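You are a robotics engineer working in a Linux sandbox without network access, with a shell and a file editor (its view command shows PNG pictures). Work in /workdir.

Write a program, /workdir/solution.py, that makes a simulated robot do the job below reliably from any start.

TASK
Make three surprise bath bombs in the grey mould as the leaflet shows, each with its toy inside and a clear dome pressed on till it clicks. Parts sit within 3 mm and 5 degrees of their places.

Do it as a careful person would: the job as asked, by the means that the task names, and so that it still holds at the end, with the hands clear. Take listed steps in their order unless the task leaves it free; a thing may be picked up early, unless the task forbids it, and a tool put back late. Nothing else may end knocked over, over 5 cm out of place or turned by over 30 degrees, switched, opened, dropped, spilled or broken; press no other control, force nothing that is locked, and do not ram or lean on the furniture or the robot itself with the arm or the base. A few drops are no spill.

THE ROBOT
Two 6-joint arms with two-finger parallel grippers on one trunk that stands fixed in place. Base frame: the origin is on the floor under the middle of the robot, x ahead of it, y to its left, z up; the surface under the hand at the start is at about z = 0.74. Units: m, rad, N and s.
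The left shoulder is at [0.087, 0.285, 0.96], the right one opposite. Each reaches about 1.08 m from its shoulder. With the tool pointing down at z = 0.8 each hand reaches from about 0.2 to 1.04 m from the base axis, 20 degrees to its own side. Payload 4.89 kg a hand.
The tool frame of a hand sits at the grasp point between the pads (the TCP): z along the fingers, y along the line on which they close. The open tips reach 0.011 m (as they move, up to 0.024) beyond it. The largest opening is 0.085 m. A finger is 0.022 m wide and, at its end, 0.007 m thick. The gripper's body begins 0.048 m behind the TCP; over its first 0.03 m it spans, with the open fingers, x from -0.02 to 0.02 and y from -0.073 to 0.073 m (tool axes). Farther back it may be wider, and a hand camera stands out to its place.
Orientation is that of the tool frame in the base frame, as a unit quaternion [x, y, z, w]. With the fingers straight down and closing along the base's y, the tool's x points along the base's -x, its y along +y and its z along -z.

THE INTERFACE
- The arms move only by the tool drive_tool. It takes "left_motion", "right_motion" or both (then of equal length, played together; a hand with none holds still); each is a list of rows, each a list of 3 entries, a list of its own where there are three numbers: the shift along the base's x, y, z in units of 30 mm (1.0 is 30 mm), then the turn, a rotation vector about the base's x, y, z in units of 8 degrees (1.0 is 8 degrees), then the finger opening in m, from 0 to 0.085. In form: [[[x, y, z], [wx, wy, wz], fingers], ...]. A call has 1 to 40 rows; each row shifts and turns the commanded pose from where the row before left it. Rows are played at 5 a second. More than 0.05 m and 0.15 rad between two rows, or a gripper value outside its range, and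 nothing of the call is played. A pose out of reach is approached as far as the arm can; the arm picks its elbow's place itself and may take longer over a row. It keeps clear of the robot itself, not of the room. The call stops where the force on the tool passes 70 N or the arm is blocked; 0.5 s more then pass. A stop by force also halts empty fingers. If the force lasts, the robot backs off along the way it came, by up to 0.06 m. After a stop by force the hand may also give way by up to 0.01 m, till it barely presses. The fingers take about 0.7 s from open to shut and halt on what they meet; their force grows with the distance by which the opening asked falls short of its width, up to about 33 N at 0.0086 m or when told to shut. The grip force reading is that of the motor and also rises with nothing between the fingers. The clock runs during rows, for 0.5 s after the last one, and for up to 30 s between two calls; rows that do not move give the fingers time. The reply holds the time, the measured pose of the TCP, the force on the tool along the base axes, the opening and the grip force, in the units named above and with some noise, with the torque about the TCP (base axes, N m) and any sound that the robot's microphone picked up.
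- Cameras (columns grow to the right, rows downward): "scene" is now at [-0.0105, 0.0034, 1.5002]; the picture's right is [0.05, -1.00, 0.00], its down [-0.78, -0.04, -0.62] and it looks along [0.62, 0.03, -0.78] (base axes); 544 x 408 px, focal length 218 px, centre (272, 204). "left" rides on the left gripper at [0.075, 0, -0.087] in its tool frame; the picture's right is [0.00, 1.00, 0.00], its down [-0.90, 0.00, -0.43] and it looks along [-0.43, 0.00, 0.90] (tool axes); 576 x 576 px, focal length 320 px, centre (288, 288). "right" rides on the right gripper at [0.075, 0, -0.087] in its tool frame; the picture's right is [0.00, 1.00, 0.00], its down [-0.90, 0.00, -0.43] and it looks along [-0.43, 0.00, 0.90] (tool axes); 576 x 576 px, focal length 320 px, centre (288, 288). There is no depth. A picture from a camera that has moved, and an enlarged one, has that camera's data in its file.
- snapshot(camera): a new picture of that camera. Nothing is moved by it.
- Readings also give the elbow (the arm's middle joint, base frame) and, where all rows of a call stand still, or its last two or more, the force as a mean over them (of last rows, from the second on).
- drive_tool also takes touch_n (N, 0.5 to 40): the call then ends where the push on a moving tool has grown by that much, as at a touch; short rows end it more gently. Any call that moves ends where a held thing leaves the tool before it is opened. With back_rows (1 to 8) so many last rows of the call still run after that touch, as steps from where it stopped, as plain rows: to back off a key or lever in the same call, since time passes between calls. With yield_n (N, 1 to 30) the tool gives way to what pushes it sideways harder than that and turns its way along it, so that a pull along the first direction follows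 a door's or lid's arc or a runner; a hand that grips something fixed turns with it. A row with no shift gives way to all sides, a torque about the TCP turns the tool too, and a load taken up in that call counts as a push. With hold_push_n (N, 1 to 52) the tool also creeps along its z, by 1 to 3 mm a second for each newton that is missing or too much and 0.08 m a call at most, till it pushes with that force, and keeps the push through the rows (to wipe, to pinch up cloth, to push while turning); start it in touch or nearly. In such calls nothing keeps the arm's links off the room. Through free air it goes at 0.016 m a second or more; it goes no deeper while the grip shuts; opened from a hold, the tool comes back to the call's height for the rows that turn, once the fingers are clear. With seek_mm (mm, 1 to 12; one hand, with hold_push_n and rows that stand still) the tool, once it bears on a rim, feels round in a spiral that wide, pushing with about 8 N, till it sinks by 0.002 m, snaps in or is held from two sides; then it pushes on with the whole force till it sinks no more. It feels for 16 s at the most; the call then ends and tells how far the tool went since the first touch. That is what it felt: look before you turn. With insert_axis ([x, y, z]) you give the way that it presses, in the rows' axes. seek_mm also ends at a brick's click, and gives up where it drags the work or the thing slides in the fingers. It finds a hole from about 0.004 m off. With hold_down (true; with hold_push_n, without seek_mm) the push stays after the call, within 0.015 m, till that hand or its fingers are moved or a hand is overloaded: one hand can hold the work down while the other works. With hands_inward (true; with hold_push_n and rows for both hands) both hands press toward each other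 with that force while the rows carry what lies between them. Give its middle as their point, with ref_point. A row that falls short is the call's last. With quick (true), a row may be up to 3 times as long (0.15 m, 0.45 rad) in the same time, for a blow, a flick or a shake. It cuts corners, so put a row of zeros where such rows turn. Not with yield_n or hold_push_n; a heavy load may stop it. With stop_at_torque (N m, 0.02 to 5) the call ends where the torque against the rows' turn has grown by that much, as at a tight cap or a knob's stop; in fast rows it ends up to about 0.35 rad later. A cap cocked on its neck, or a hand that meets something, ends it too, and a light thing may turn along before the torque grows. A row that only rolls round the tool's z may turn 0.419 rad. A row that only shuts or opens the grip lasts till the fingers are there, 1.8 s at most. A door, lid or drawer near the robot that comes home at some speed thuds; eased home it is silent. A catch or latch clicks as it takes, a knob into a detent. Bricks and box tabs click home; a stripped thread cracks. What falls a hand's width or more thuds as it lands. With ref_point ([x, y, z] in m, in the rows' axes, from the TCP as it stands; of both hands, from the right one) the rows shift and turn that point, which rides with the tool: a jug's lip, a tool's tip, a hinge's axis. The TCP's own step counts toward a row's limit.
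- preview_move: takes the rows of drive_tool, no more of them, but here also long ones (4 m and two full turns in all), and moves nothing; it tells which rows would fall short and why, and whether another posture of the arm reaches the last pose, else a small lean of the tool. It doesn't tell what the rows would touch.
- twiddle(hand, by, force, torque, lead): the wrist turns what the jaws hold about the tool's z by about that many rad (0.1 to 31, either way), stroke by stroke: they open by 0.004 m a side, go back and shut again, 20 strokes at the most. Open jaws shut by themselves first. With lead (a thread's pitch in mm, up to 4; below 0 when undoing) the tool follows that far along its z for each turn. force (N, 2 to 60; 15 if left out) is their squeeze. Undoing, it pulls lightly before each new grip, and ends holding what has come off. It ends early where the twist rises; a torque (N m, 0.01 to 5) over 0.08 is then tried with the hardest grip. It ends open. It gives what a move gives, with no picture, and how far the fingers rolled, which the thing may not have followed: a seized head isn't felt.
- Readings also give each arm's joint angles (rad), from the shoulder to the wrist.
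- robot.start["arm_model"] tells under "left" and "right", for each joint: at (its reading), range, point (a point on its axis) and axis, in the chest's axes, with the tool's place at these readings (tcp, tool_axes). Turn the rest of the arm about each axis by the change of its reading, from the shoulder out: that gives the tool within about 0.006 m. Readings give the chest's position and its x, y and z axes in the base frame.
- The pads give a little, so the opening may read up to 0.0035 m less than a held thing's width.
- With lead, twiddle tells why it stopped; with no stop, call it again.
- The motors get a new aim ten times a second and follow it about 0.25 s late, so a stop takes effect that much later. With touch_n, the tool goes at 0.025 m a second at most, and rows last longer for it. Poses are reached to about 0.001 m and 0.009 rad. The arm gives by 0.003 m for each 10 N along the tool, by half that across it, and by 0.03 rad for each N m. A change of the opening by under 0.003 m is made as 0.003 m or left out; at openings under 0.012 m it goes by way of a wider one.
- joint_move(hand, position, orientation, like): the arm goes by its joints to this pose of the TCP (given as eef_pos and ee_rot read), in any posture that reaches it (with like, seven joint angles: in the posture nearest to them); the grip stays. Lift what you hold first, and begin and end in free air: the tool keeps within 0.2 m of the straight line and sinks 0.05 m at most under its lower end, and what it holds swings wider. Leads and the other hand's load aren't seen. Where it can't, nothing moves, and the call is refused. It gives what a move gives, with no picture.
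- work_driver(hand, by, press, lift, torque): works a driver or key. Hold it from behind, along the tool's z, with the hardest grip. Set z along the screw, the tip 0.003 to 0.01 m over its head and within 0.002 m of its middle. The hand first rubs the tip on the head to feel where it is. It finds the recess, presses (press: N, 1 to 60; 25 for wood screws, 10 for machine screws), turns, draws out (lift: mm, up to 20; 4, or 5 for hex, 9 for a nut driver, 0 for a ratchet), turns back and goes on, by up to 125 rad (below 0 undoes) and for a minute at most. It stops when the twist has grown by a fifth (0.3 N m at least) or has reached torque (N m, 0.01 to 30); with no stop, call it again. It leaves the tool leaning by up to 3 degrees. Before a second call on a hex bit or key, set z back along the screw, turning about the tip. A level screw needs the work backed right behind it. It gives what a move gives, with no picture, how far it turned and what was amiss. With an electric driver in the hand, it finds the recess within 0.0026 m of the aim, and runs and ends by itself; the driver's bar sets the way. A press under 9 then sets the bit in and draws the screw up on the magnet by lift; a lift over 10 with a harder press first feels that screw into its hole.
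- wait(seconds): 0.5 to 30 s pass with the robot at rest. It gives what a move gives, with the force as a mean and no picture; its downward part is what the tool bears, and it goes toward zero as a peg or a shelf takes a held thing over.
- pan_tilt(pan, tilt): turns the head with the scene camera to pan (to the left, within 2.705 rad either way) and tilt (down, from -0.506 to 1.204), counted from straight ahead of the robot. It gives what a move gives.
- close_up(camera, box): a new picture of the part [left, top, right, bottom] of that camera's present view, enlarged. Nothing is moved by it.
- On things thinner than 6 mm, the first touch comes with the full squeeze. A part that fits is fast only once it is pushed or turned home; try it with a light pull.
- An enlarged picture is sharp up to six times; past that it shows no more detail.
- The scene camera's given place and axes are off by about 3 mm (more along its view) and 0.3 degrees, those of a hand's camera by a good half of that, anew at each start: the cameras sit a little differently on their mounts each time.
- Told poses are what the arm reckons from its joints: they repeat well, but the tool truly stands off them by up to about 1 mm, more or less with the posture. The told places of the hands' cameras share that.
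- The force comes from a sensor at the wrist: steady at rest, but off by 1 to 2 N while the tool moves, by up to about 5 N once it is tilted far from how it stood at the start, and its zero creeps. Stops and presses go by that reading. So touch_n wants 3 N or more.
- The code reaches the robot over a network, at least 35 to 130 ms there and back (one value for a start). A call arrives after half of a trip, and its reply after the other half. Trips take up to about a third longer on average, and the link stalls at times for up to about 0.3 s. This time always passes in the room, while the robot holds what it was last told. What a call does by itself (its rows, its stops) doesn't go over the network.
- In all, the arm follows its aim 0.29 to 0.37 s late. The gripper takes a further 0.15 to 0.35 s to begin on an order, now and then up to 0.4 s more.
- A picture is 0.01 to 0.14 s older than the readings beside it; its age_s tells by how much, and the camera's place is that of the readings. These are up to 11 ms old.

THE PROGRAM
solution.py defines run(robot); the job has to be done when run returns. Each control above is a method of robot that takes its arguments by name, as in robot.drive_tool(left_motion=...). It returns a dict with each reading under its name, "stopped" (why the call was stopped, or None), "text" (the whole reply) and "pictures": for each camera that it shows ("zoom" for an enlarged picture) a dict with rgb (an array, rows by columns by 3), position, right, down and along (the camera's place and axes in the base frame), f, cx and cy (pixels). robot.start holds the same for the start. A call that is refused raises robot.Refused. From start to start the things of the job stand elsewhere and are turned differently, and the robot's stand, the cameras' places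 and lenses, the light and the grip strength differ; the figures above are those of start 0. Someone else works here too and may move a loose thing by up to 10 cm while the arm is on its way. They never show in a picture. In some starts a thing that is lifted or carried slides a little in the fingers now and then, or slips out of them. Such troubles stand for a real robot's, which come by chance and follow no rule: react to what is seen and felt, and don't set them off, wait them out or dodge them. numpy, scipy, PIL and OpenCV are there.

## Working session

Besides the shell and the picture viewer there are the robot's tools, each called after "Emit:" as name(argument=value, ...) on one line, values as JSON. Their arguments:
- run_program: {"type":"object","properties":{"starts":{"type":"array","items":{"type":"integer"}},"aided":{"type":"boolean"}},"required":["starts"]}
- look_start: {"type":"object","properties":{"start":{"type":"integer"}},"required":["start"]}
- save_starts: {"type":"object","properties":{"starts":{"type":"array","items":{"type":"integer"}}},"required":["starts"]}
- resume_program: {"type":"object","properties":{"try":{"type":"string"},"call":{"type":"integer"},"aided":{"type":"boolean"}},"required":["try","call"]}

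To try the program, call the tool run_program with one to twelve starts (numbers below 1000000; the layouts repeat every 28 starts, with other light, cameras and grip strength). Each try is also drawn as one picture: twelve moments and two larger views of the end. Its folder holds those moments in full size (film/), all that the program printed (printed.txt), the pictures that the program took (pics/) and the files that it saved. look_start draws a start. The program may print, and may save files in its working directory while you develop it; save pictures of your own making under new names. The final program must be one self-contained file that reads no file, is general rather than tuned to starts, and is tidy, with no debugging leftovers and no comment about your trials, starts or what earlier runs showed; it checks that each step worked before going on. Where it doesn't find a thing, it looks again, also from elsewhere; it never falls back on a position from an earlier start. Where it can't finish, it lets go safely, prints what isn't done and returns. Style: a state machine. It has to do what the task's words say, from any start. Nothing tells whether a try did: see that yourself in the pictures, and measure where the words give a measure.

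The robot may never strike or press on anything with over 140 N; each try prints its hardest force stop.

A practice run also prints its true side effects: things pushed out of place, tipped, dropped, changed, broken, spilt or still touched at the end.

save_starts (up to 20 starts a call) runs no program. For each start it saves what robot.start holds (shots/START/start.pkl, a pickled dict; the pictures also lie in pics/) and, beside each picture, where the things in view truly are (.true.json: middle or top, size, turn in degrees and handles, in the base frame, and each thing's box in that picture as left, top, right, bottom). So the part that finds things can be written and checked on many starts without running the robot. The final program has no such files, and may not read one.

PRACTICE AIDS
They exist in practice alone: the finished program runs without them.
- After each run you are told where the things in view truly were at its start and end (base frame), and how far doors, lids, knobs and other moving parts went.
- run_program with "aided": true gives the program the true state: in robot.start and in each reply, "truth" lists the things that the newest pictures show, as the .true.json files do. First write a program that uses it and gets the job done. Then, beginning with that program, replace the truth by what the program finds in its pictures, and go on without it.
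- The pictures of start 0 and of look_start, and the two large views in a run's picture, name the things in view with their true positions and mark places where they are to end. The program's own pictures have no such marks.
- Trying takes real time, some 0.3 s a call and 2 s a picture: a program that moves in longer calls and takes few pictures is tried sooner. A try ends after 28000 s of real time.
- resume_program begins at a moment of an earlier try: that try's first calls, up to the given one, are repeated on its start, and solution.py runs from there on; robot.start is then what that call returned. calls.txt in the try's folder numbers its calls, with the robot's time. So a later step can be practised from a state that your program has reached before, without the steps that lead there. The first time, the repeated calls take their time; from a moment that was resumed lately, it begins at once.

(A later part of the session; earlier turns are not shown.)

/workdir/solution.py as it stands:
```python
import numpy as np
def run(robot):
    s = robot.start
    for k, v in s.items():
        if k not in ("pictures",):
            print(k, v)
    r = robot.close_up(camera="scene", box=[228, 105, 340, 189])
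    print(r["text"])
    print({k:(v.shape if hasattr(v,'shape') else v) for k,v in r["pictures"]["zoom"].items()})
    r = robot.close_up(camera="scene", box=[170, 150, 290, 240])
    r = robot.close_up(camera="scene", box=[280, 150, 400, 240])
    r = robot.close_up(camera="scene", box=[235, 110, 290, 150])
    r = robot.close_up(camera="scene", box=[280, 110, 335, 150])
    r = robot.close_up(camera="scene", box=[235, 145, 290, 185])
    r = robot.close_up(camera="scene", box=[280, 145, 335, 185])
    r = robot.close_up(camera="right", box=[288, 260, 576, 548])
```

View /tmp/a.png

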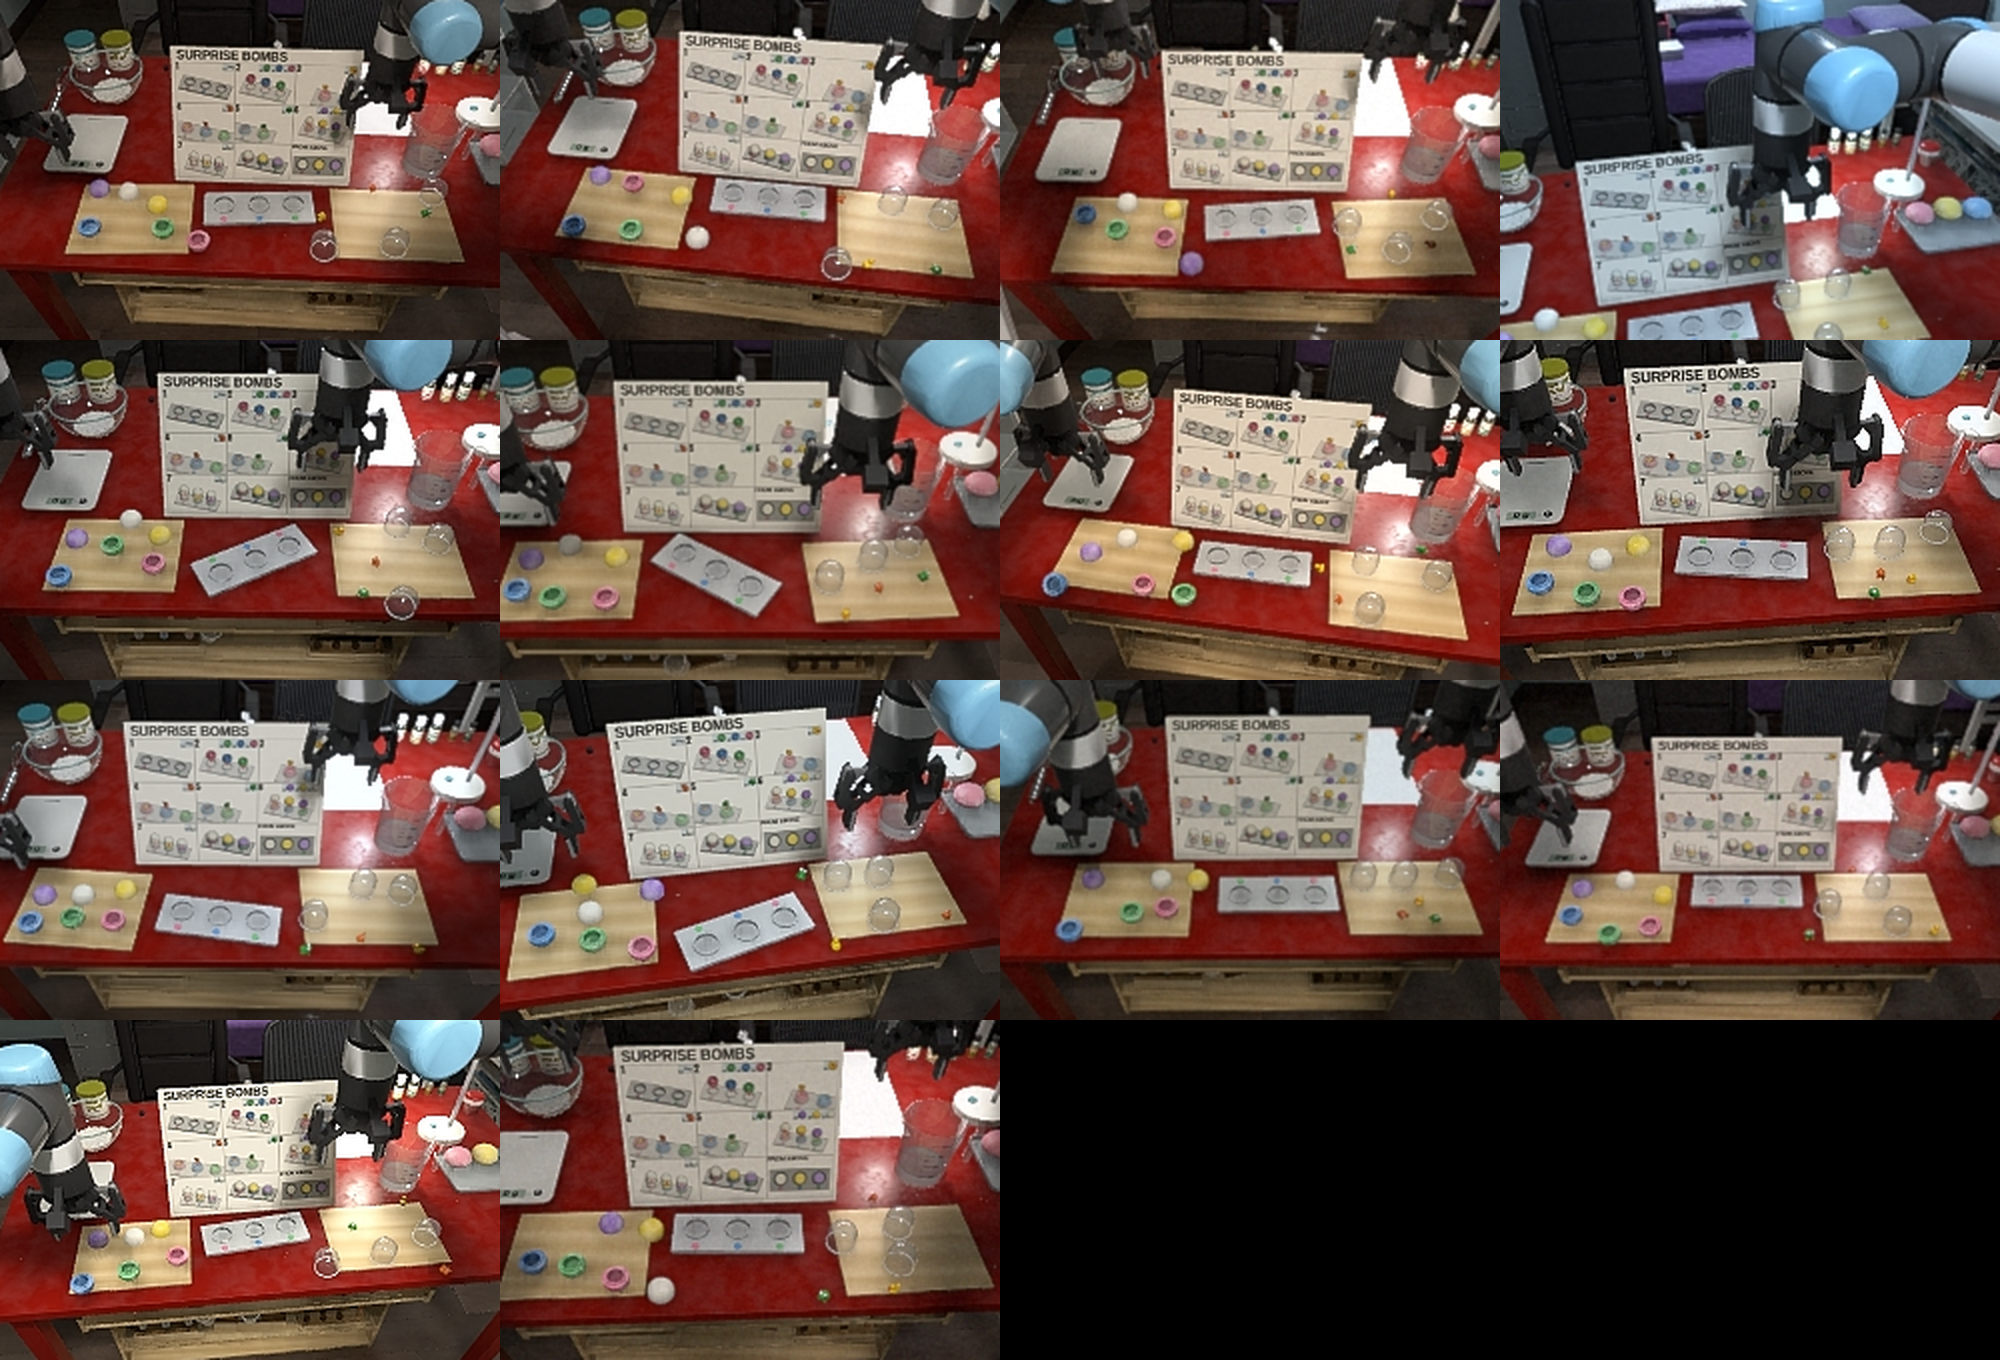

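```bash
cd /workdir; python3 -c "
import pickle,json
for s in range(14):
    d=pickle.load(open(f'shots/{s}/start.pkl','rb'))
    t=json.load(open(f'shots/{s}/pics/000_scene.true.json'))['things']
    print('START',s,d['left_eef_pos'],d['right_eef_pos'],d['pictures']['scene']['position'],d['pictures']['scene']['f'],d['pictures']['left']['f'],d['head pan, tilt'] if 'head pan, tilt' in d else '')
    print('  ','; '.join('%s %s y%d%s'%(x['name'].replace('tiny toy ','').replace('three cup ','').replace(' shell','').replace('mould dome','dome'),' '.join(str(int(round(v*1000))) for v in x['centre']),x.get('yaw',999),' T%d'%x['tilt'] if x.get('tilt') else '') for x in t if 'centre' in x))
    print('   other:',[x for x in t if 'yaw' not in x])
print(d.keys())
" | cut -c1-900
```

```text
START 0 [0.5329, 0.3769, 0.9966] [0.6748, -0.2201, 0.9791] [-0.0105  0.0034  1.5002] 217.7 319.7 [0.045, 0.899]
   mould 651 -6 749 y-86; lower 542 122 754 y-133; duck 626 -146 752 y-80 T123; upper 681 301 759 y-163; lower 564 360 761 y-87; fish 717 -272 758 y-16; upper 645 227 759 y24; lower 567 200 761 y35; frog 647 -382 758 y-95; upper 689 373 759 y169; dome 539 -143 769 y-153 T8; dome 551 -294 773 y-121; dome 701 -407 773 y-7; toy and dome board 620 -305 744 y-90; shell board 613 277 744 y-87; measuring jug 815 -425 812 y-90
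   other: []
START 1 [0.5804, 0.39, 1.0338] [0.5978, -0.1909, 1.0562] [-0.0131  0.009   1.4973] 216.1 319.7 [0.122, 0.937]
   mould 620 31 749 y-89; lower 615 338 761 y45; duck 472 -181 758 y-75; upper 498 170 752 y-124; lower 483 428 761 y-14; fish 635 -130 758 y127; upper 599 226 759 y-75; lower 486 306 761 y150; frog 475 -314 758 y104; upper 636 424 759 y-114; dome 460 -117 769 y102 T9; dome 635 -239 773 y163; dome 610 -343 773 y-90; shell board 565 338 744 y-90; kitchen scale tare button 717 440 759 y999; toy and dome board 570 -255 744 y-90
   other: [{'name': 'kitchen scale tare button', 'centre': [0.717, 0.44, 0.759], 'handles': [[0.717, 0.44, 0.761]], 'moves': 'slides', 'axis': [0.0, 0.0, -1.0], 'now': -0.0, 'shut_open': [0.0, 0.002]}]
START 2 [0.7166, 0.2698, 1.0027] [0.6051, -0.243, 1.0783] [-0.0135  0.0023  1.4961] 206.3 319.7 [0.031, 0.953]
   mould 543 -18 749 y-84; lower 476 187 761 y-90; duck 625 -321 752 y3 T90; upper 578 290 759 y122; lower 534 373 761 y38; fish 482 -379 758 y-118; upper 561 184 759 y-172; lower 495 294 761 y-76; frog 464 -208 758 y-81; upper 426 128 752 y-42; dome 526 -207 773 y95; dome 466 -305 773 y165; dome 554 -406 773 y-86; kitchen scale tare button 667 390 759 y999; kitchen scale 753 445 749 y-90; leaflet 732 -10 873 y-90
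   other: [{'name': 'kitchen scale tare button', 'centre': [0.667, 0.39, 0.759], 'handles': [[0.667, 0.39, 0.761]], 'moves': 'slides', 'axis': [0.0, 0.0, -1.0], 'now': -0.0, 'shut_open': [0.0, 0.002]}]
START 3 [0.6479, 0.3707, 1.0453] [0.5322, -0.1743, 1.0862] [-0.0021 -0.017   1.5177] 242.7 319.7 [-0.199, 0.682]
   mould 629 -38 749 y-90; lower 567 164 761 y-92; duck 561 -415 758 y27; upper 707 250 759 y-126; lower 557 317 761 y-101; fish 500 -458 748 y144 T92; upper 665 154 759 y75; lower 570 249 761 y-92; frog 711 -441 758 y113; upper 663 331 759 y-92; dome 537 -289 773 y-41; dome 677 -360 773 y58; dome 669 -245 773 y172; kitchen scale tare button 767 340 759 y999; shell board 615 247 744 y-92; kitchen scale 853 395 749 y-90
   other: [{'name': 'kitchen scale tare button', 'centre': [0.767, 0.34, 0.759], 'handles': [[0.767, 0.34, 0.761]], 'moves': 'slides', 'axis': [0.0, 0.0, -1.0], 'now': -0.0, 'shut_open': [0.0, 0.002]}]
START 4 [0.6473, 0.395, 0.9994] [0.6211, -0.1249, 1.0199] [-0.0087  0.0016  1.5027] 241.6 319.7 [0.021, 0.866]
   mould 657 -4 749 y119; lower 625 200 761 y-90; duck 731 -186 758 y-117; upper 763 271 759 y35; lower 590 382 761 y62; fish 645 -253 758 y-2; upper 715 200 759 y-90; lower 674 293 761 y67; frog 566 -217 758 y116; upper 703 378 759 y148; dome 539 -286 768 y-105 T13; dome 751 -316 773 y-91; dome 702 -391 773 y-91; shell board 670 285 744 y-90; kitchen scale tare button 817 390 759 y999; toy and dome board 664 -303 744 y-91
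   other: [{'name': 'kitchen scale tare button', 'centre': [0.817, 0.39, 0.759], 'handles': [[0.817, 0.39, 0.761]], 'moves': 'slides', 'axis': [0.0, 0.0, -1.0], 'now': -0.0, 'shut_open': [0.0, 0.002]}]
START 5 [0.5384, 0.3148, 1.0109] [0.5393, -0.1519, 1.0415] [-7.2000e-03 -1.0000e-04  1.5048e+00] 255.3 319.7 [0.0, 0.838]
   mould 664 51 749 y-123; lower 584 248 761 y-96; duck 557 -192 758 y164; upper 732 350 759 y61; lower 603 417 761 y-88; fish 619 -264 758 y4; upper 699 250 759 y-88; lower 587 346 761 y-146; frog 650 -356 758 y-75; upper 693 420 759 y-88; dome 638 -170 773 y-45; dome 694 -263 773 y-87; dome 735 -342 773 y62; shell board 651 334 744 y-88; toy and dome board 654 -265 744 y-87; kitchen scale tare button 817 440 759 y999
   other: [{'name': 'kitchen scale tare button', 'centre': [0.817, 0.44, 0.759], 'handles': [[0.817, 0.44, 0.761]], 'moves': 'slides', 'axis': [0.0, 0.0, -1.0], 'now': -0.0, 'shut_open': [0.0, 0.002]}]
START 6 [0.57, 0.4022, 1.0038] [0.5457, -0.1281, 1.0665] [-0.0098  0.0116  1.5023] 227.0 319.7 [0.152, 0.871]
   mould 640 90 749 y-90; lower 531 304 761 y117; duck 645 -55 752 y90 T90; upper 665 385 759 y-90; lower 511 486 758 y70 T32; fish 561 -97 758 y4; upper 676 256 759 y-173; lower 525 217 754 y143; frog 738 -280 749 y102 T92; upper 612 451 759 y-106; dome 670 -152 773 y55; dome 542 -157 773 y179; dome 650 -299 773 y-89; shell board 620 385 744 y-90; kitchen scale tare button 767 490 759 y999; toy and dome board 609 -212 744 y-89
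   other: [{'name': 'kitchen scale tare button', 'centre': [0.767, 0.49, 0.759], 'handles': [[0.767, 0.49, 0.761]], 'moves': 'slides', 'axis': [0.0, 0.0, -1.0], 'now': -0.0, 'shut_open': [0.0, 0.002]}]
START 7 [0.6773, 0.255, 0.9854] [0.5393, -0.151, 1.0428] [-0.0082 -0.006   1.5036] 260.7 319.7 [-0.077, 0.853]
   mould 673 -53 749 y82; lower 576 150 761 y-103; duck 587 -361 758 y134; upper 683 220 759 y-19; lower 625 320 761 y-90; fish 603 -308 758 y10; upper 715 150 759 y-90; lower 592 232 761 y167; frog 561 -284 758 y114; upper 727 306 759 y-144; dome 676 -243 773 y-39; dome 672 -341 773 y-51; dome 707 -444 773 y-171; shell board 670 235 744 y-90; kitchen scale tare button 817 340 759 y999; kitchen scale 903 395 749 y-90
   other: [{'name': 'kitchen scale tare button', 'centre': [0.817, 0.34, 0.759], 'handles': [[0.817, 0.34, 0.761]], 'moves': 'slides', 'axis': [0.0, 0.0, -1.0], 'now': -0.0, 'shut_open': [0.0, 0.002]}]
START 8 [0.4709, 0.3995, 0.9815] [0.6262, -0.1682, 1.027] [-1.1500e-02  8.0000e-04  1.4986e+00] 220.1 319.7 [0.012, 0.918]
   mould 527 53 749 y-98; lower 510 266 761 y-94; duck 457 -343 750 y69; upper 585 349 759 y-30; lower 503 433 761 y-180; fish 479 -234 758 y138; upper 600 259 759 y-94; lower 516 351 761 y-94; frog 455 -121 750 y-99; upper 583 431 759 y111; dome 525 -142 773 y-11; dome 610 -255 773 y-90; dome 594 -337 773 y-177; shell board 561 347 744 y-94; toy and dome board 570 -255 744 y-90; measuring jug 765 -375 812 y-90
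   other: []
START 9 [0.5628, 0.1917, 0.9966] [0.5199, -0.2993, 1.0314] [-0.01   -0.0125  1.5023] 252.1 319.7 [-0.162, 0.871]
   mould 566 -112 749 y105; lower 540 79 761 y5; duck 507 -273 750 y-2; upper 648 177 759 y-89; lower 598 259 761 y11; fish 539 -504 758 y130; upper 724 191 759 y1 T18; lower 571 166 761 y138; frog 690 -251 750 y-44; upper 689 57 759 y91; dome 660 -317 773 y-90; dome 660 -405 773 y-90; dome 547 -377 773 y133; shell board 620 185 744 y-90; toy and dome board 620 -405 744 y-90; kitchen scale tare button 767 290 759 y999
   other: [{'name': 'kitchen scale tare button', 'centre': [0.767, 0.29, 0.759], 'handles': [[0.767, 0.29, 0.761]], 'moves': 'slides', 'axis': [0.0, 0.0, -1.0], 'now': -0.0, 'shut_open': [0.0, 0.002]}]
START 10 [0.5207, 0.2081, 1.0099] [0.6128, -0.316, 1.0636] [-1.0300e-02 -6.0000e-04  1.5003e+00] 230.1 319.7 [-0.007, 0.897]
   mould 625 -81 749 y90; lower 575 150 761 y-90; duck 599 -377 758 y139; upper 663 172 759 y176; lower 521 334 761 y-48; fish 562 -334 758 y73; upper 664 91 757 y-126 T13; lower 563 219 761 y163; frog 552 -398 758 y-166; upper 665 320 759 y-90; dome 660 -267 773 y-90; dome 660 -355 773 y-90; dome 668 -456 773 y-58; shell board 620 235 744 y-90; toy and dome board 620 -355 744 y-90; measuring jug 815 -475 812 y-90
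   other: []
START 11 [0.5254, 0.3149, 1.0613] [0.6315, -0.2445, 1.0797] [-7.6000e-03 -8.0000e-04  1.5042e+00] 225.9 319.7 [-0.01, 0.846]
   mould 714 -9 749 y-91; lower 593 196 761 y79; duck 589 -405 758 y-57; upper 741 276 759 y-30; lower 625 370 761 y-90; fish 781 -262 750 y-69; upper 694 182 759 y8; lower 574 278 761 y-69; frog 586 -140 750 y-175; upper 715 370 759 y-90; dome 656 -187 773 y-6; dome 710 -305 773 y-90; dome 606 -328 773 y-177; toy and dome board 670 -305 744 y-90; shell board 670 285 744 y-90; measuring jug 865 -425 812 y-90
   other: []
START 12 [0.5203, 0.2084, 0.9807] [0.5617, -0.2378, 1.0696] [-0.008  -0.0076  1.5042] 216.2 319.7 [-0.098, 0.846]
   mould 704 -102 749 y-84; lower 634 81 761 y-156; duck 768 -491 758 y-21; upper 715 185 759 y-90; lower 577 283 761 y-162; fish 546 -512 748 y95 T92; upper 734 123 759 y-3; lower 603 187 761 y-84; frog 696 -340 758 y109; upper 715 270 759 y-90; dome 585 -249 769 y140 T9; dome 601 -384 773 y99; dome 648 -503 773 y98; shell board 670 185 744 y-90; kitchen scale tare button 817 290 759 y999; toy and dome board 670 -405 744 y-90
   other: [{'name': 'kitchen scale tare button', 'centre': [0.817, 0.29, 0.759], 'handles': [[0.817, 0.29, 0.761]], 'moves': 'slides', 'axis': [0.0, 0.0, -1.0], 'now': -0.0, 'shut_open': [0.0, 0.002]}]
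START 13 [0.6782, 0.2812, 1.0724] [0.6949, -0.2986, 1.0323] [-0.0114 -0.003   1.4988] 249.5 319.7 [-0.042, 0.916]
   mould 603 -16 749 y-93; lower 493 203 761 y-71; upper 478 126 752 y-78; lower 535 357 761 y-179; fish 686 -295 750 y-62; upper 614 150 759 y91 T18; lower 525 285 761 y-90; upper 633 231 759 y-52; dome 572 -212 773 y84; dome 517 -311 773 y-175; dome 603 -327 773 y4; measuring jug 765 -425 812 y-90; toy and dome board 558 -336 744 y-89; kitchen scale tare button 717 390 759 y999; shell board 570 285 744 y-90; leaflet 782 -10 873 y-90
   other: [{'name': 'kitchen scale tare button', 'centre': [0.717, 0.39, 0.759], 'handles': [[0.717, 0.39, 0.761]], 'moves': 'slides', 'axis': [0.0, 0.0, -1.0], 'now': -0.0, 'shut_open': [0.0, 0.002]}]
dict_keys(['stopped', 'text', 'time_s', 'left_eef_pos', 'left_ee_rot', 'left_contact_force', 'left_ft_torque', 'left_width', 'left_grasp_force', 'left_joint angles', 'left_elbow', 'right_eef_pos', 'right_ee_rot', 'right_contact_force', 'right_ft_torque', 'right_width', 'right_grasp_force', 'right_joint angles', 'right_elbow', 'chest position', 'chest axes', 'head pan, tilt', 'pictures', 'arm_model'])
```

```bash
mkdir -p /workdir/dev; cd /workdir; cat > dev/base.py <<'EOF'
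import numpy as np, cv2, pickle, time
from scipy.spatial.transform import Rotation as Rot
DOWN = Rot.from_quat([0,1,0,0])
def down(yaw=0.0, pitch=0.0):
    """pitch>0: fingers point forward"""
    return Rot.from_euler('z', yaw, degrees=True)*Rot.from_euler('y', -pitch, degrees=True)*DOWN
class Dev:
    def __init__(s, robot):
        s.robot=robot; s.r=robot.start; s.n=0
        s.p={h:np.array(s.r[h+'_eef_pos']) for h in('left','right')}
        s.R={h:Rot.from_quat(s.r[h+'_ee_rot']) for h in('left','right')}
        s.w={h:min(0.085,s.r[h+'_width']) for h in('left','right')}
        s.truth=s.r.get('truth')
    def go(s,h,p=None,R=None,w=None,step=0.04,rest=1,**kw):
        p=s.p[h] if p is None else np.array(p,float); R=s.R[h] if R is None else R; w=s.w[h] if w is None else w
        d=p-s.p[h]; rv=(R*s.R[h].inv()).as_rotvec()
        n=int(max(1,np.ceil(np.linalg.norm(d)/step),np.ceil(np.linalg.norm(rv)/0.13)))
        rows=[[list(d/n/0.03),list(np.degrees(rv)/n/8),w]]*n+[[[0,0,0],[0,0,0],w]]*rest
        while rows:
            s.r=s.robot.drive_tool(**{h+'_motion':rows[:40]},**kw); rows=rows[40:]
            if s.r['stopped']: break
        s.w[h]=w
        if s.r['stopped']:
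            print('STOP',s.r['stopped']); s.p[h]=np.array(s.r[h+'_eef_pos']); s.R[h]=Rot.from_quat(s.r[h+'_ee_rot'])
        else: s.p[h]=p; s.R[h]=R
        return s.r
    def show(s,h,tag=''):
        r=s.r; print(tag,'t',r['time_s'],'pos',r[h+'_eef_pos'],'F',r[h+'_contact_force'],'T',r[h+'_ft_torque'],'w',r[h+'_width'],'gf',r[h+'_grasp_force'],[l for l in r['text'].split('\n') if not l.startswith(('left_','right_','time_s','chest','head'))])
    def aim(s,h,target,dist,R):
        """put the camera so that it looks at target from dist"""
        along=R.apply([-0.43,0,0.903]); cam=np.array(target)-dist*along
        return s.go(h,cam-R.apply([0.075,0,-0.087]),R)
    def snap(s,h,name,box=None):
        r=s.robot.close_up(camera=h,box=box) if box else s.robot.snapshot(camera=h)
        pic=r['pictures']['zoom' if box else h]
        pickle.dump(dict(pic=dict(pic),truth=r.get('truth'),r={k:v for k,v in s.r.items() if k not in('pictures','truth')}),open(name+'.pkl','wb'))
        return pic
    def find(s,name):
        return [t for t in s.truth if name in t['name']]
EOF
cat dev/base.py > solution.py; cat >> solution.py <<'EOF'
def run(robot):
    d=Dev(robot)
    r=d.go('left',d.p['left']+[0,0,0.01]); print(r['text']); print(r.keys(), r['pictures'].keys() if 'pictures' in r else None, type(r['pictures']))
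    low=np.array(d.find('lower')[2]['centre']); up=np.array(d.find('upper')[1]['centre']); m=np.array(d.find('three')[0]['centre'])
    d.go('right',[0.55,-0.35,1.0])
    box=[192,192,384,384]
    d.aim('left',low,0.2,down(0,-25.4)); d.snap('left','low_top',box)
    d.aim('left',low,0.2,down(0,30)); d.snap('left','low_obl',box)
    d.go('left',d.p['left']+[0,0,0.08])
    d.aim('left',up,0.2,down(0,30)); d.snap('left','up_obl',box)
    d.go('left',d.p['left']+[0,0,0.08])
    d.aim('left',m,0.2,down(0,0)); d.snap('left','m_0'); d.snap('left','m_0z',box)
    d.aim('left',m,0.2,down(0,35)); d.snap('left','m_1'); d.snap('left','m_1z',box)
    d.go('left',[0.55,0.35,1.0],down())
    for nm in('duck','fish','frog'):
        c=np.array(d.find(nm)[0]['centre'])
        d.aim('right',c,0.2,down(0,0)); d.snap('right',nm+'0',[240,240,336,336])
    c=np.array(d.find('dome')[1]['centre'])
    d.aim('right',c,0.2,down(0,0)); d.snap('right','dome0',box)
    d.aim('right',c,0.2,down(0,35)); d.snap('right','dome1',box)
    d.go('right',[0.5,-0.35,1.0],down())
    d.go('left',[0.6,0.1,1.0],down())
    for i,b in enumerate([[235,112,305,150],[270,112,340,150],[235,140,305,180],[270,140,340,180]]):
        pass
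    d.aim('left',[0.84,-0.01,0.88],0.3,down(0,40)); d.snap('left','leaf'); 
    for i,b in enumerate([[96,96,288,288],[288,96,480,288],[96,240,288,432],[288,240,480,432]]): d.snap('left','leaf%d'%i,b)
EOF
```

```text
(no output)
```

Emit:
run_program(starts=[0], aided=true)

```text
start 0: the program ran to its end; ended at 36 s after 35 calls; force stops 0; side effects: none; picture: runs/003_start0/film.png
truly, at the start (base frame, m): three cup mould middle [0.651, -0.006, 0.749], turned -86.0 degrees; lower shell middle [0.542, 0.122, 0.754], turned -133.0 degrees; tiny toy duck middle [0.626, -0.146, 0.752], turned -80.0 degrees; upper shell middle [0.681, 0.301, 0.759], turned -163.0 degrees; lower shell middle [0.564, 0.36, 0.761], turned -87.0 degrees; tiny toy fish middle [0.717, -0.272, 0.758], turned -16.0 degrees; upper shell middle [0.645, 0.227, 0.759], turned 24.0 degrees; lower shell middle [0.567, 0.2, 0.761], turned 35.0 degrees; tiny toy frog middle [0.647, -0.382, 0.758], turned -95.0 degrees; upper shell middle [0.689, 0.373, 0.759], turned 169.0 degrees; mould dome middle [0.539, -0.143, 0.769], turned -153.0 degrees; mould dome middle [0.551, -0.294, 0.773], turned -121.0 degrees; mould dome middle [0.701, -0.407, 0.773], turned -7.0 degrees; toy and dome board middle [0.62, -0.305, 0.744], turned -90.0 degrees; shell board middle [0.613, 0.277, 0.744], turned -87.0 degrees; measuring jug middle [0.815, -0.425, 0.812], turned -90.0 degrees
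truly, at the end (base frame, m): three cup mould middle [0.651, -0.006, 0.749], turned -86.0 degrees; lower shell middle [0.542, 0.122, 0.754], turned -133.0 degrees; tiny toy duck middle [0.626, -0.146, 0.752], turned -80.0 degrees; upper shell middle [0.681, 0.301, 0.759], turned -163.0 degrees; lower shell middle [0.564, 0.36, 0.761], turned -87.0 degrees; tiny toy fish middle [0.717, -0.272, 0.758], turned -16.0 degrees; upper shell middle [0.645, 0.227, 0.759], turned 24.0 degrees; lower shell middle [0.567, 0.2, 0.761], turned 35.0 degrees; tiny toy frog middle [0.647, -0.382, 0.758], turned -95.0 degrees; upper shell middle [0.689, 0.373, 0.759], turned 169.0 degrees; mould dome middle [0.539, -0.143, 0.769], turned -153.0 degrees; mould dome middle [0.551, -0.294, 0.773], turned -121.0 degrees; mould dome middle [0.701, -0.407, 0.773], turned -7.0 degrees; leaflet middle [0.832, -0.01, 0.873], turned -90.0 degrees; toy and dome board middle [0.62, -0.305, 0.744], turned -90.0 degrees; measuring jug middle [0.815, -0.425, 0.812], turned -90.0 degrees
truly, parts that move: kitchen scale tare button slides from 0 (shut) to 2 (open) mm: -0 at the start, -0 to -0 on the way, -0 at the end
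time_s: 1.1
left_eef_pos: [0.5328, 0.3771, 1.0068]
left_ee_rot: [0.0, 1.0, 0.0, 0.0]
left_contact_force: [0.4, -0.2, -0.7]
left_ft_torque: [0.05, 0.05, -0.01]
left_width: 0.0851
left_grasp_force: 0.0
left_joint angles: [-0.195, -0.028, 0.0, 1.953, 1.925, 1.571, -0.195]
left_elbow: [0.0499, 0.4109, 1.3849]
right_eef_pos: [0.6748, -0.2201, 0.9791]
right_ee_rot: [0.0, 1.0, 0.0, 0.001]
right_contact_force: [0.1, 0.1, 0.1]
right_ft_torque: [0.0, 0.02, 0.0]
right_width: 0.0851
right_grasp_force: 0.1
right_joint angles: [0.106, 0.393, 0.0, 1.52, 1.916, 1.571, 0.105]
right_elbow: [0.2209, -0.3962, 1.3531]
left joints allow a turn about the tool's z of: [2.793, -3.142]
chest position: [-0.0, 0.0001, 0.9601]
chest axes: [[1.0, 0.0, 0.0], [0.0, 1.0, 0.0], [0.0, 0.0, 1.0]]
head pan, tilt: [0.045, 0.899]
dict_keys(['stopped', 'text', 'time_s', 'left_eef_pos', 'left_ee_rot', 'left_contact_force', 'left_ft_torque', 'left_width', 'left_grasp_force', 'left_joint angles', 'left_elbow', 'right_eef_pos', 'right_ee_rot', 'right_contact_force', 'right_ft_torque', 'right_width', 'right_grasp_force', 'right_joint angles', 'right_elbow', "left joints allow a turn about the tool's z of", 'chest position', 'chest axes', 'head pan, tilt', 'truth', 'pictures']) dict_keys([]) <class 'dict'>
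```

```bash
cd /workdir; ls runs/003_start0; cat > dev/sheet.py <<'EOF'
import sys,pickle,numpy as np,cv2
from PIL import Image, ImageDraw
def load(f):
    if f.endswith('.pkl'): return pickle.load(open(f,'rb'))['pic']['rgb']
    return np.array(Image.open(f).convert('RGB'))
def sheet(ims,cols,size,out='/tmp/a.png',names=None):
    rows=(len(ims)+cols-1)//cols
    W=Image.new('RGB',(cols*size,rows*size))
    for i,a in enumerate(ims):
        im=Image.fromarray(np.ascontiguousarray(a)); s=size/max(im.size)
        im=im.resize((int(im.size[0]*s),int(im.size[1]*s)),Image.LANCZOS)
        if names: ImageDraw.Draw(im).text((3,3),names[i],fill=(255,255,0))
        W.paste(im,((i%cols)*size,(i//cols)*size))
    W.save(out)
if __name__=='__main__':
    fs=sys.argv[3:]
    sheet([load(f) for f in fs],int(sys.argv[1]),int(sys.argv[2]),names=[f.split('/')[-1] for f in fs])
EOF
cd runs/003_start0; python3 ../../dev/sheet.py 3 576 low_top.pkl low_obl.pkl up_obl.pkl m_0z.pkl m_1z.pkl dome1.pkl
```

```text
calls.txt
dome0.pkl
dome1.pkl
duck0.pkl
film
film.png
fish0.pkl
frog0.pkl
leaf.pkl
leaf0.pkl
leaf1.pkl
leaf2.pkl
leaf3.pkl
low_obl.pkl
low_top.pkl
m_0.pkl
m_0z.pkl
m_1.pkl
m_1z.pkl
pics
printed.txt
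solution.py
up_obl.pkl
```

View /tmp/a.png

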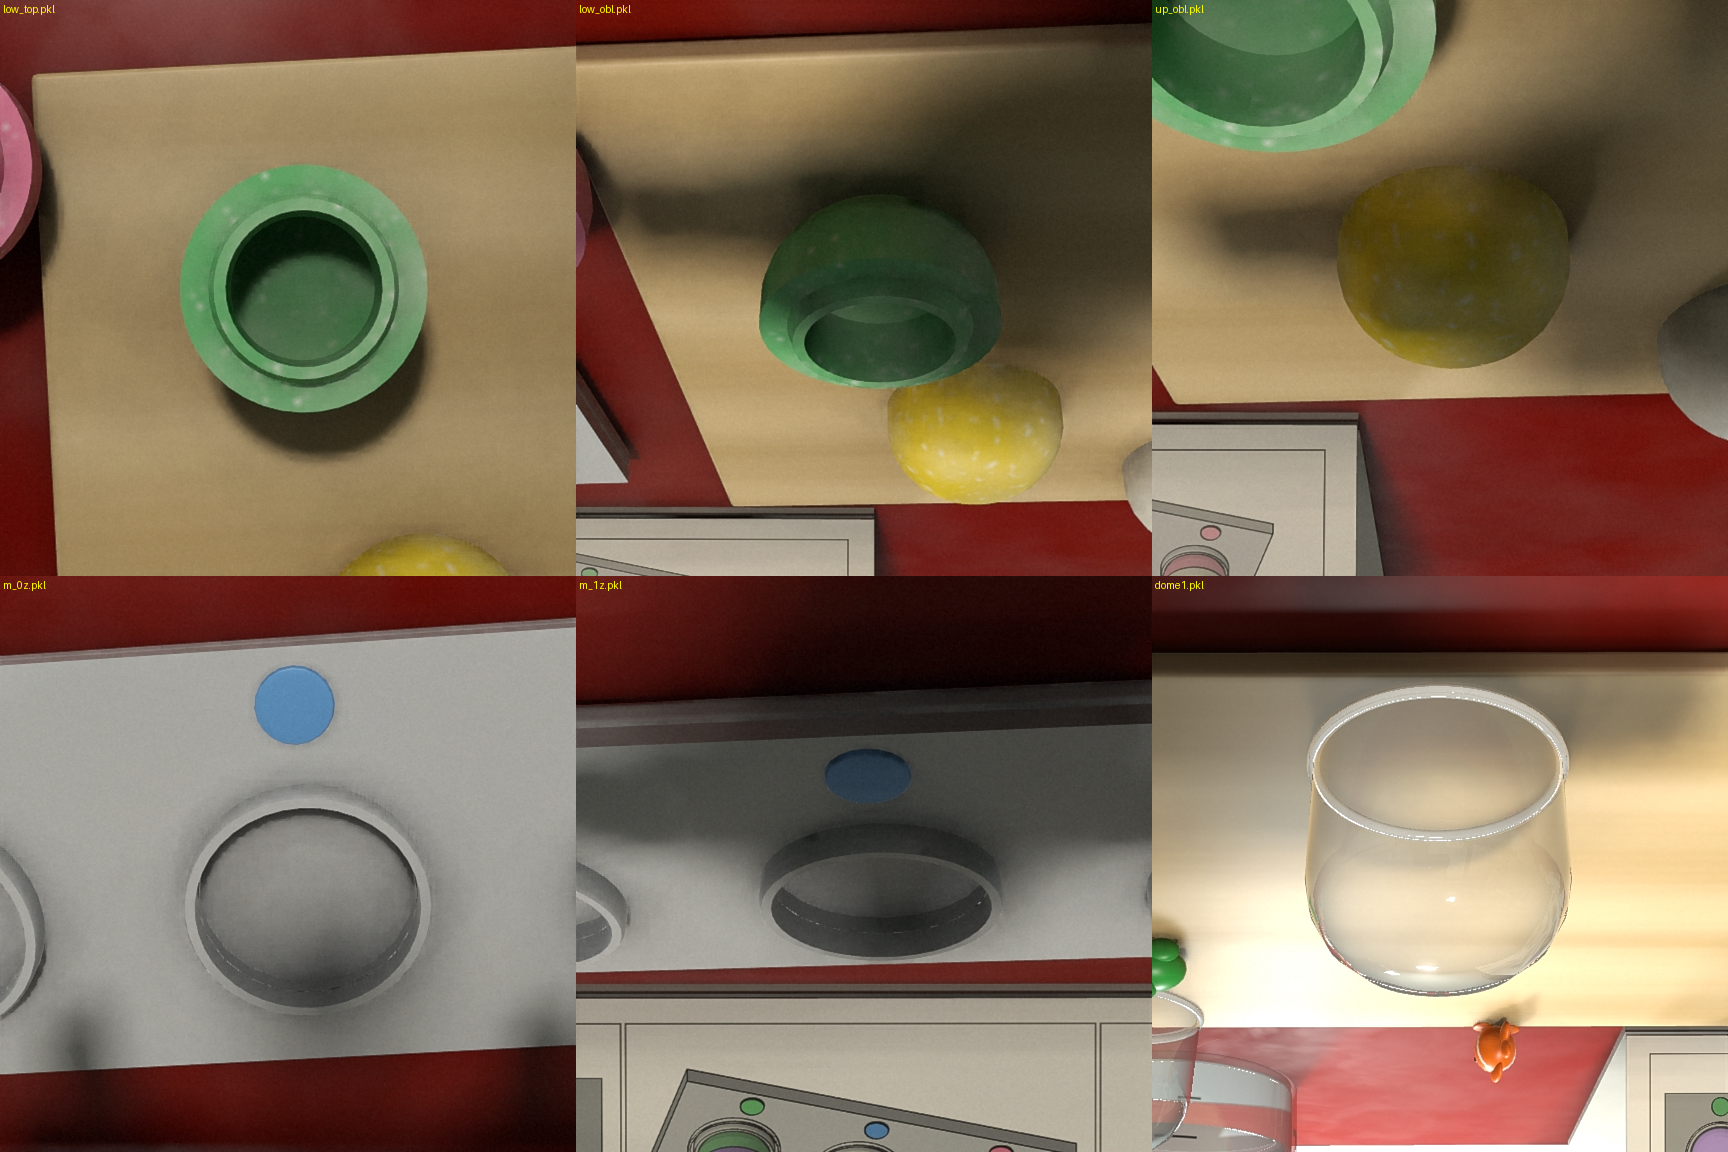

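```bash
cd /workdir/runs/003_start0; python3 - <<'EOF'
import sys; sys.path.insert(0,'/workdir/dev')
from sheet import *
fs=['leaf3','leaf2','duck0','leaf1','leaf0','fish0']
sheet([load(f+'.pkl')[::-1,::-1] for f in fs],3,576,names=fs)
EOF
```

```text
(no output)
```

View /tmp/a.png

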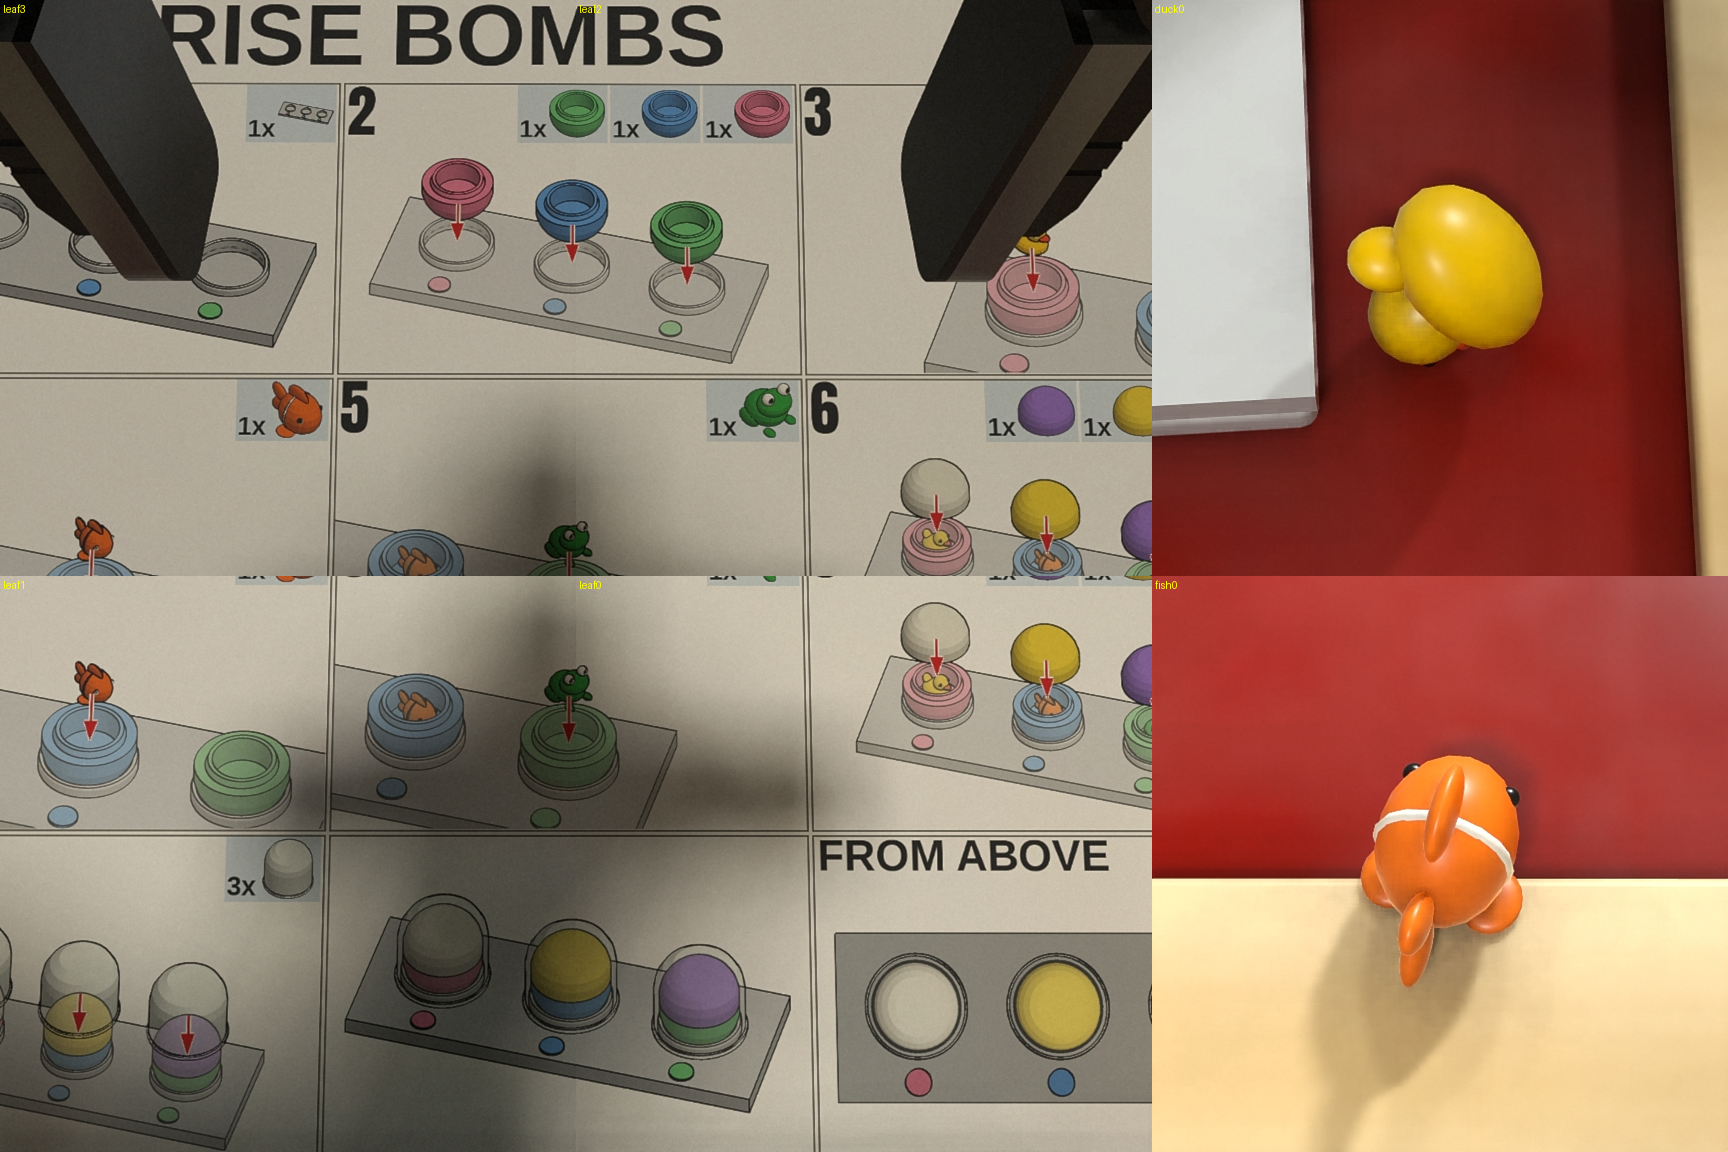

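```bash
cd /workdir; python3 -c "import torch" ; pip list 2>/dev/null | head -30; cat dev/base.py > solution.py; cat >> solution.py <<'EOF'
def tip(w): return 0.011+(np.sqrt(57.15**2-(w*500-4.9)**2)-43.0)*0.001*0.94
def run(robot):
    d=Dev(robot)
    T=d.truth
    m=d.find('three')[0]; mc=np.array(m['centre']); a=np.radians(m['yaw']); ax=np.array([np.cos(a),np.sin(a),0])
    cups=[mc+ax*0.08*k for k in(-1,0,1)]
    low=[np.array(t['centre']) for t in d.find('lower')]; up=[np.array(t['centre']) for t in d.find('upper')]
    d.go('right',[0.5,-0.35,1.0],down())
    h='left'
    for w in (0.0,0.02,0.048,0.085):
        d.go(h,[0.5,0.17,0.775],down(),w=w,rest=4)
        d.go(h,[0.5,0.17,0.735],step=0.002,touch_n=4); d.show(h,'touch %.3f'%w)
        d.go(h,[0.5,0.17,0.775])
    d.aim(h,mc,0.22,down(0,-25.4)); d.snap(h,'mould_top'); d.snap(h,'mould_topz',[96,96,480,480])
    c=low[0]; 
    d.go(h,[c[0],c[1],0.86],down(),w=0.07)
    d.go(h,[c[0],c[1],c[2]-0.001+tip(.048)],step=0.02); d.snap(h,'low_pre')
    d.go(h,w=0.044,rest=2); d.show(h,'grip'); d.snap(h,'low_grip')
    d.go(h,d.p[h]+[0,0,0.04]); d.show(h,'lift'); 
    k=cups[0]
    d.go(h,[k[0],k[1],d.p[h][2]]); d.snap(h,'low_over')
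    d.go(h,[k[0],k[1],0.795])
    d.go(h,[k[0],k[1],0.77],step=0.002,touch_n=4); d.show(h,'set'); 
    d.go(h,w=0.06,rest=2); d.go(h,d.p[h]+[0,0,0.05]); d.snap(h,'low_done')
    print([t for t in robot.snapshot(camera=h)['truth'] if 'lower' in t['name']])
    d.go(h,[0.5,0.3,0.95])
    h='right'
    t=d.find('fish')[0]; c=np.array(t['centre']); yaw=(t['yaw']+90)%180-90
    d.go(h,[c[0],c[1],0.86],down(yaw),w=0.04)
    d.go(h,[c[0],c[1],c[2]-0.005+tip(.017)],step=0.02); d.snap(h,'toy_pre')
    d.go(h,w=0.008,rest=2); d.show(h,'grip'); 
    d.go(h,d.p[h]+[0,0,0.05]); d.show(h,'lift'); d.snap(h,'toy_grip')
    d.go(h,[k[0],k[1],d.p[h][2]],down()); d.snap(h,'toy_over')
    d.go(h,[k[0],k[1],0.81])
    d.go(h,[k[0],k[1],0.77],step=0.002,touch_n=4); d.show(h,'set'); d.snap(h,'toy_set')
    d.go(h,d.p[h]+[0,0,0.001])
    d.go(h,w=0.03,rest=2); d.go(h,d.p[h]+[0,0,0.05]); d.snap(h,'toy_done')
    print([t for t in robot.snapshot(camera=h)['truth'] if 'fish' in t['name'] or 'lower' in t['name']])
    d.go(h,[0.5,-0.3,0.95])
    h='left'; c=up[1]
    d.go(h,[c[0],c[1],0.86],down(),w=0.07)
    d.go(h,[c[0],c[1],c[2]-0.0105+tip(.048)],step=0.02); d.snap(h,'up_pre')
    d.go(h,w=0.044,rest=2); d.show(h,'grip'); 
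    d.go(h,d.p[h]+[0,0,0.05]); d.show(h,'lift'); d.snap(h,'up_grip')
    d.go(h,[k[0],k[1],d.p[h][2]]); d.snap(h,'up_over')
    d.go(h,[k[0],k[1],0.805])
    d.go(h,[k[0],k[1],0.78],step=0.002,touch_n=5); d.show(h,'set'); d.snap(h,'up_set')
    d.go(h,w=0.06,rest=2); d.go(h,d.p[h]+[0,0,0.05]); d.snap(h,'up_done')
    print([t for t in robot.snapshot(camera=h)['truth'] if 'upper' in t['name'] or 'lower' in t['name']])
    d.go(h,[0.5,0.3,0.95])
    h='right'; c=np.array(d.find('mould dome')[1]['centre'])
    d.go(h,[c[0],c[1],0.87],down(),w=0.075)
    d.go(h,[c[0],c[1],0.747+0.012+tip(.054)],step=0.02); d.snap(h,'dome_pre')
    d.go(h,w=0.05,rest=2); d.show(h,'grip'); 
    d.go(h,d.p[h]+[0,0,0.07]); d.show(h,'lift'); d.snap(h,'dome_grip')
    d.go(h,[k[0],k[1],d.p[h][2]]); d.snap(h,'dome_over')
    d.go(h,[k[0],k[1],0.80],step=0.005,touch_n=4); d.show(h,'down')
    d.go(h,[k[0],k[1],0.77],step=0.002,touch_n=4); d.show(h,'set'); d.snap(h,'dome_set')
    print([t for t in robot.snapshot(camera=h)['truth'] if 'mould' in t['name']])
    for i in range(12):
        d.go(h,d.p[h]-[0,0,0.0015],rest=2); d.show(h,'push')
        if abs(d.r[h+'_contact_force'][2])>35: break
    d.go(h,w=0.07,rest=2); d.go(h,d.p[h]+[0,0,0.07]); d.snap(h,'dome_done')
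    print([t for t in robot.snapshot(camera=h)['truth'] if 'mould' in t['name']])
EOF
```

```text
Traceback (most recent call last):
  File "<string>", line 1, in <module>
    import torch
ModuleNotFoundError: No module named 'torch'
```

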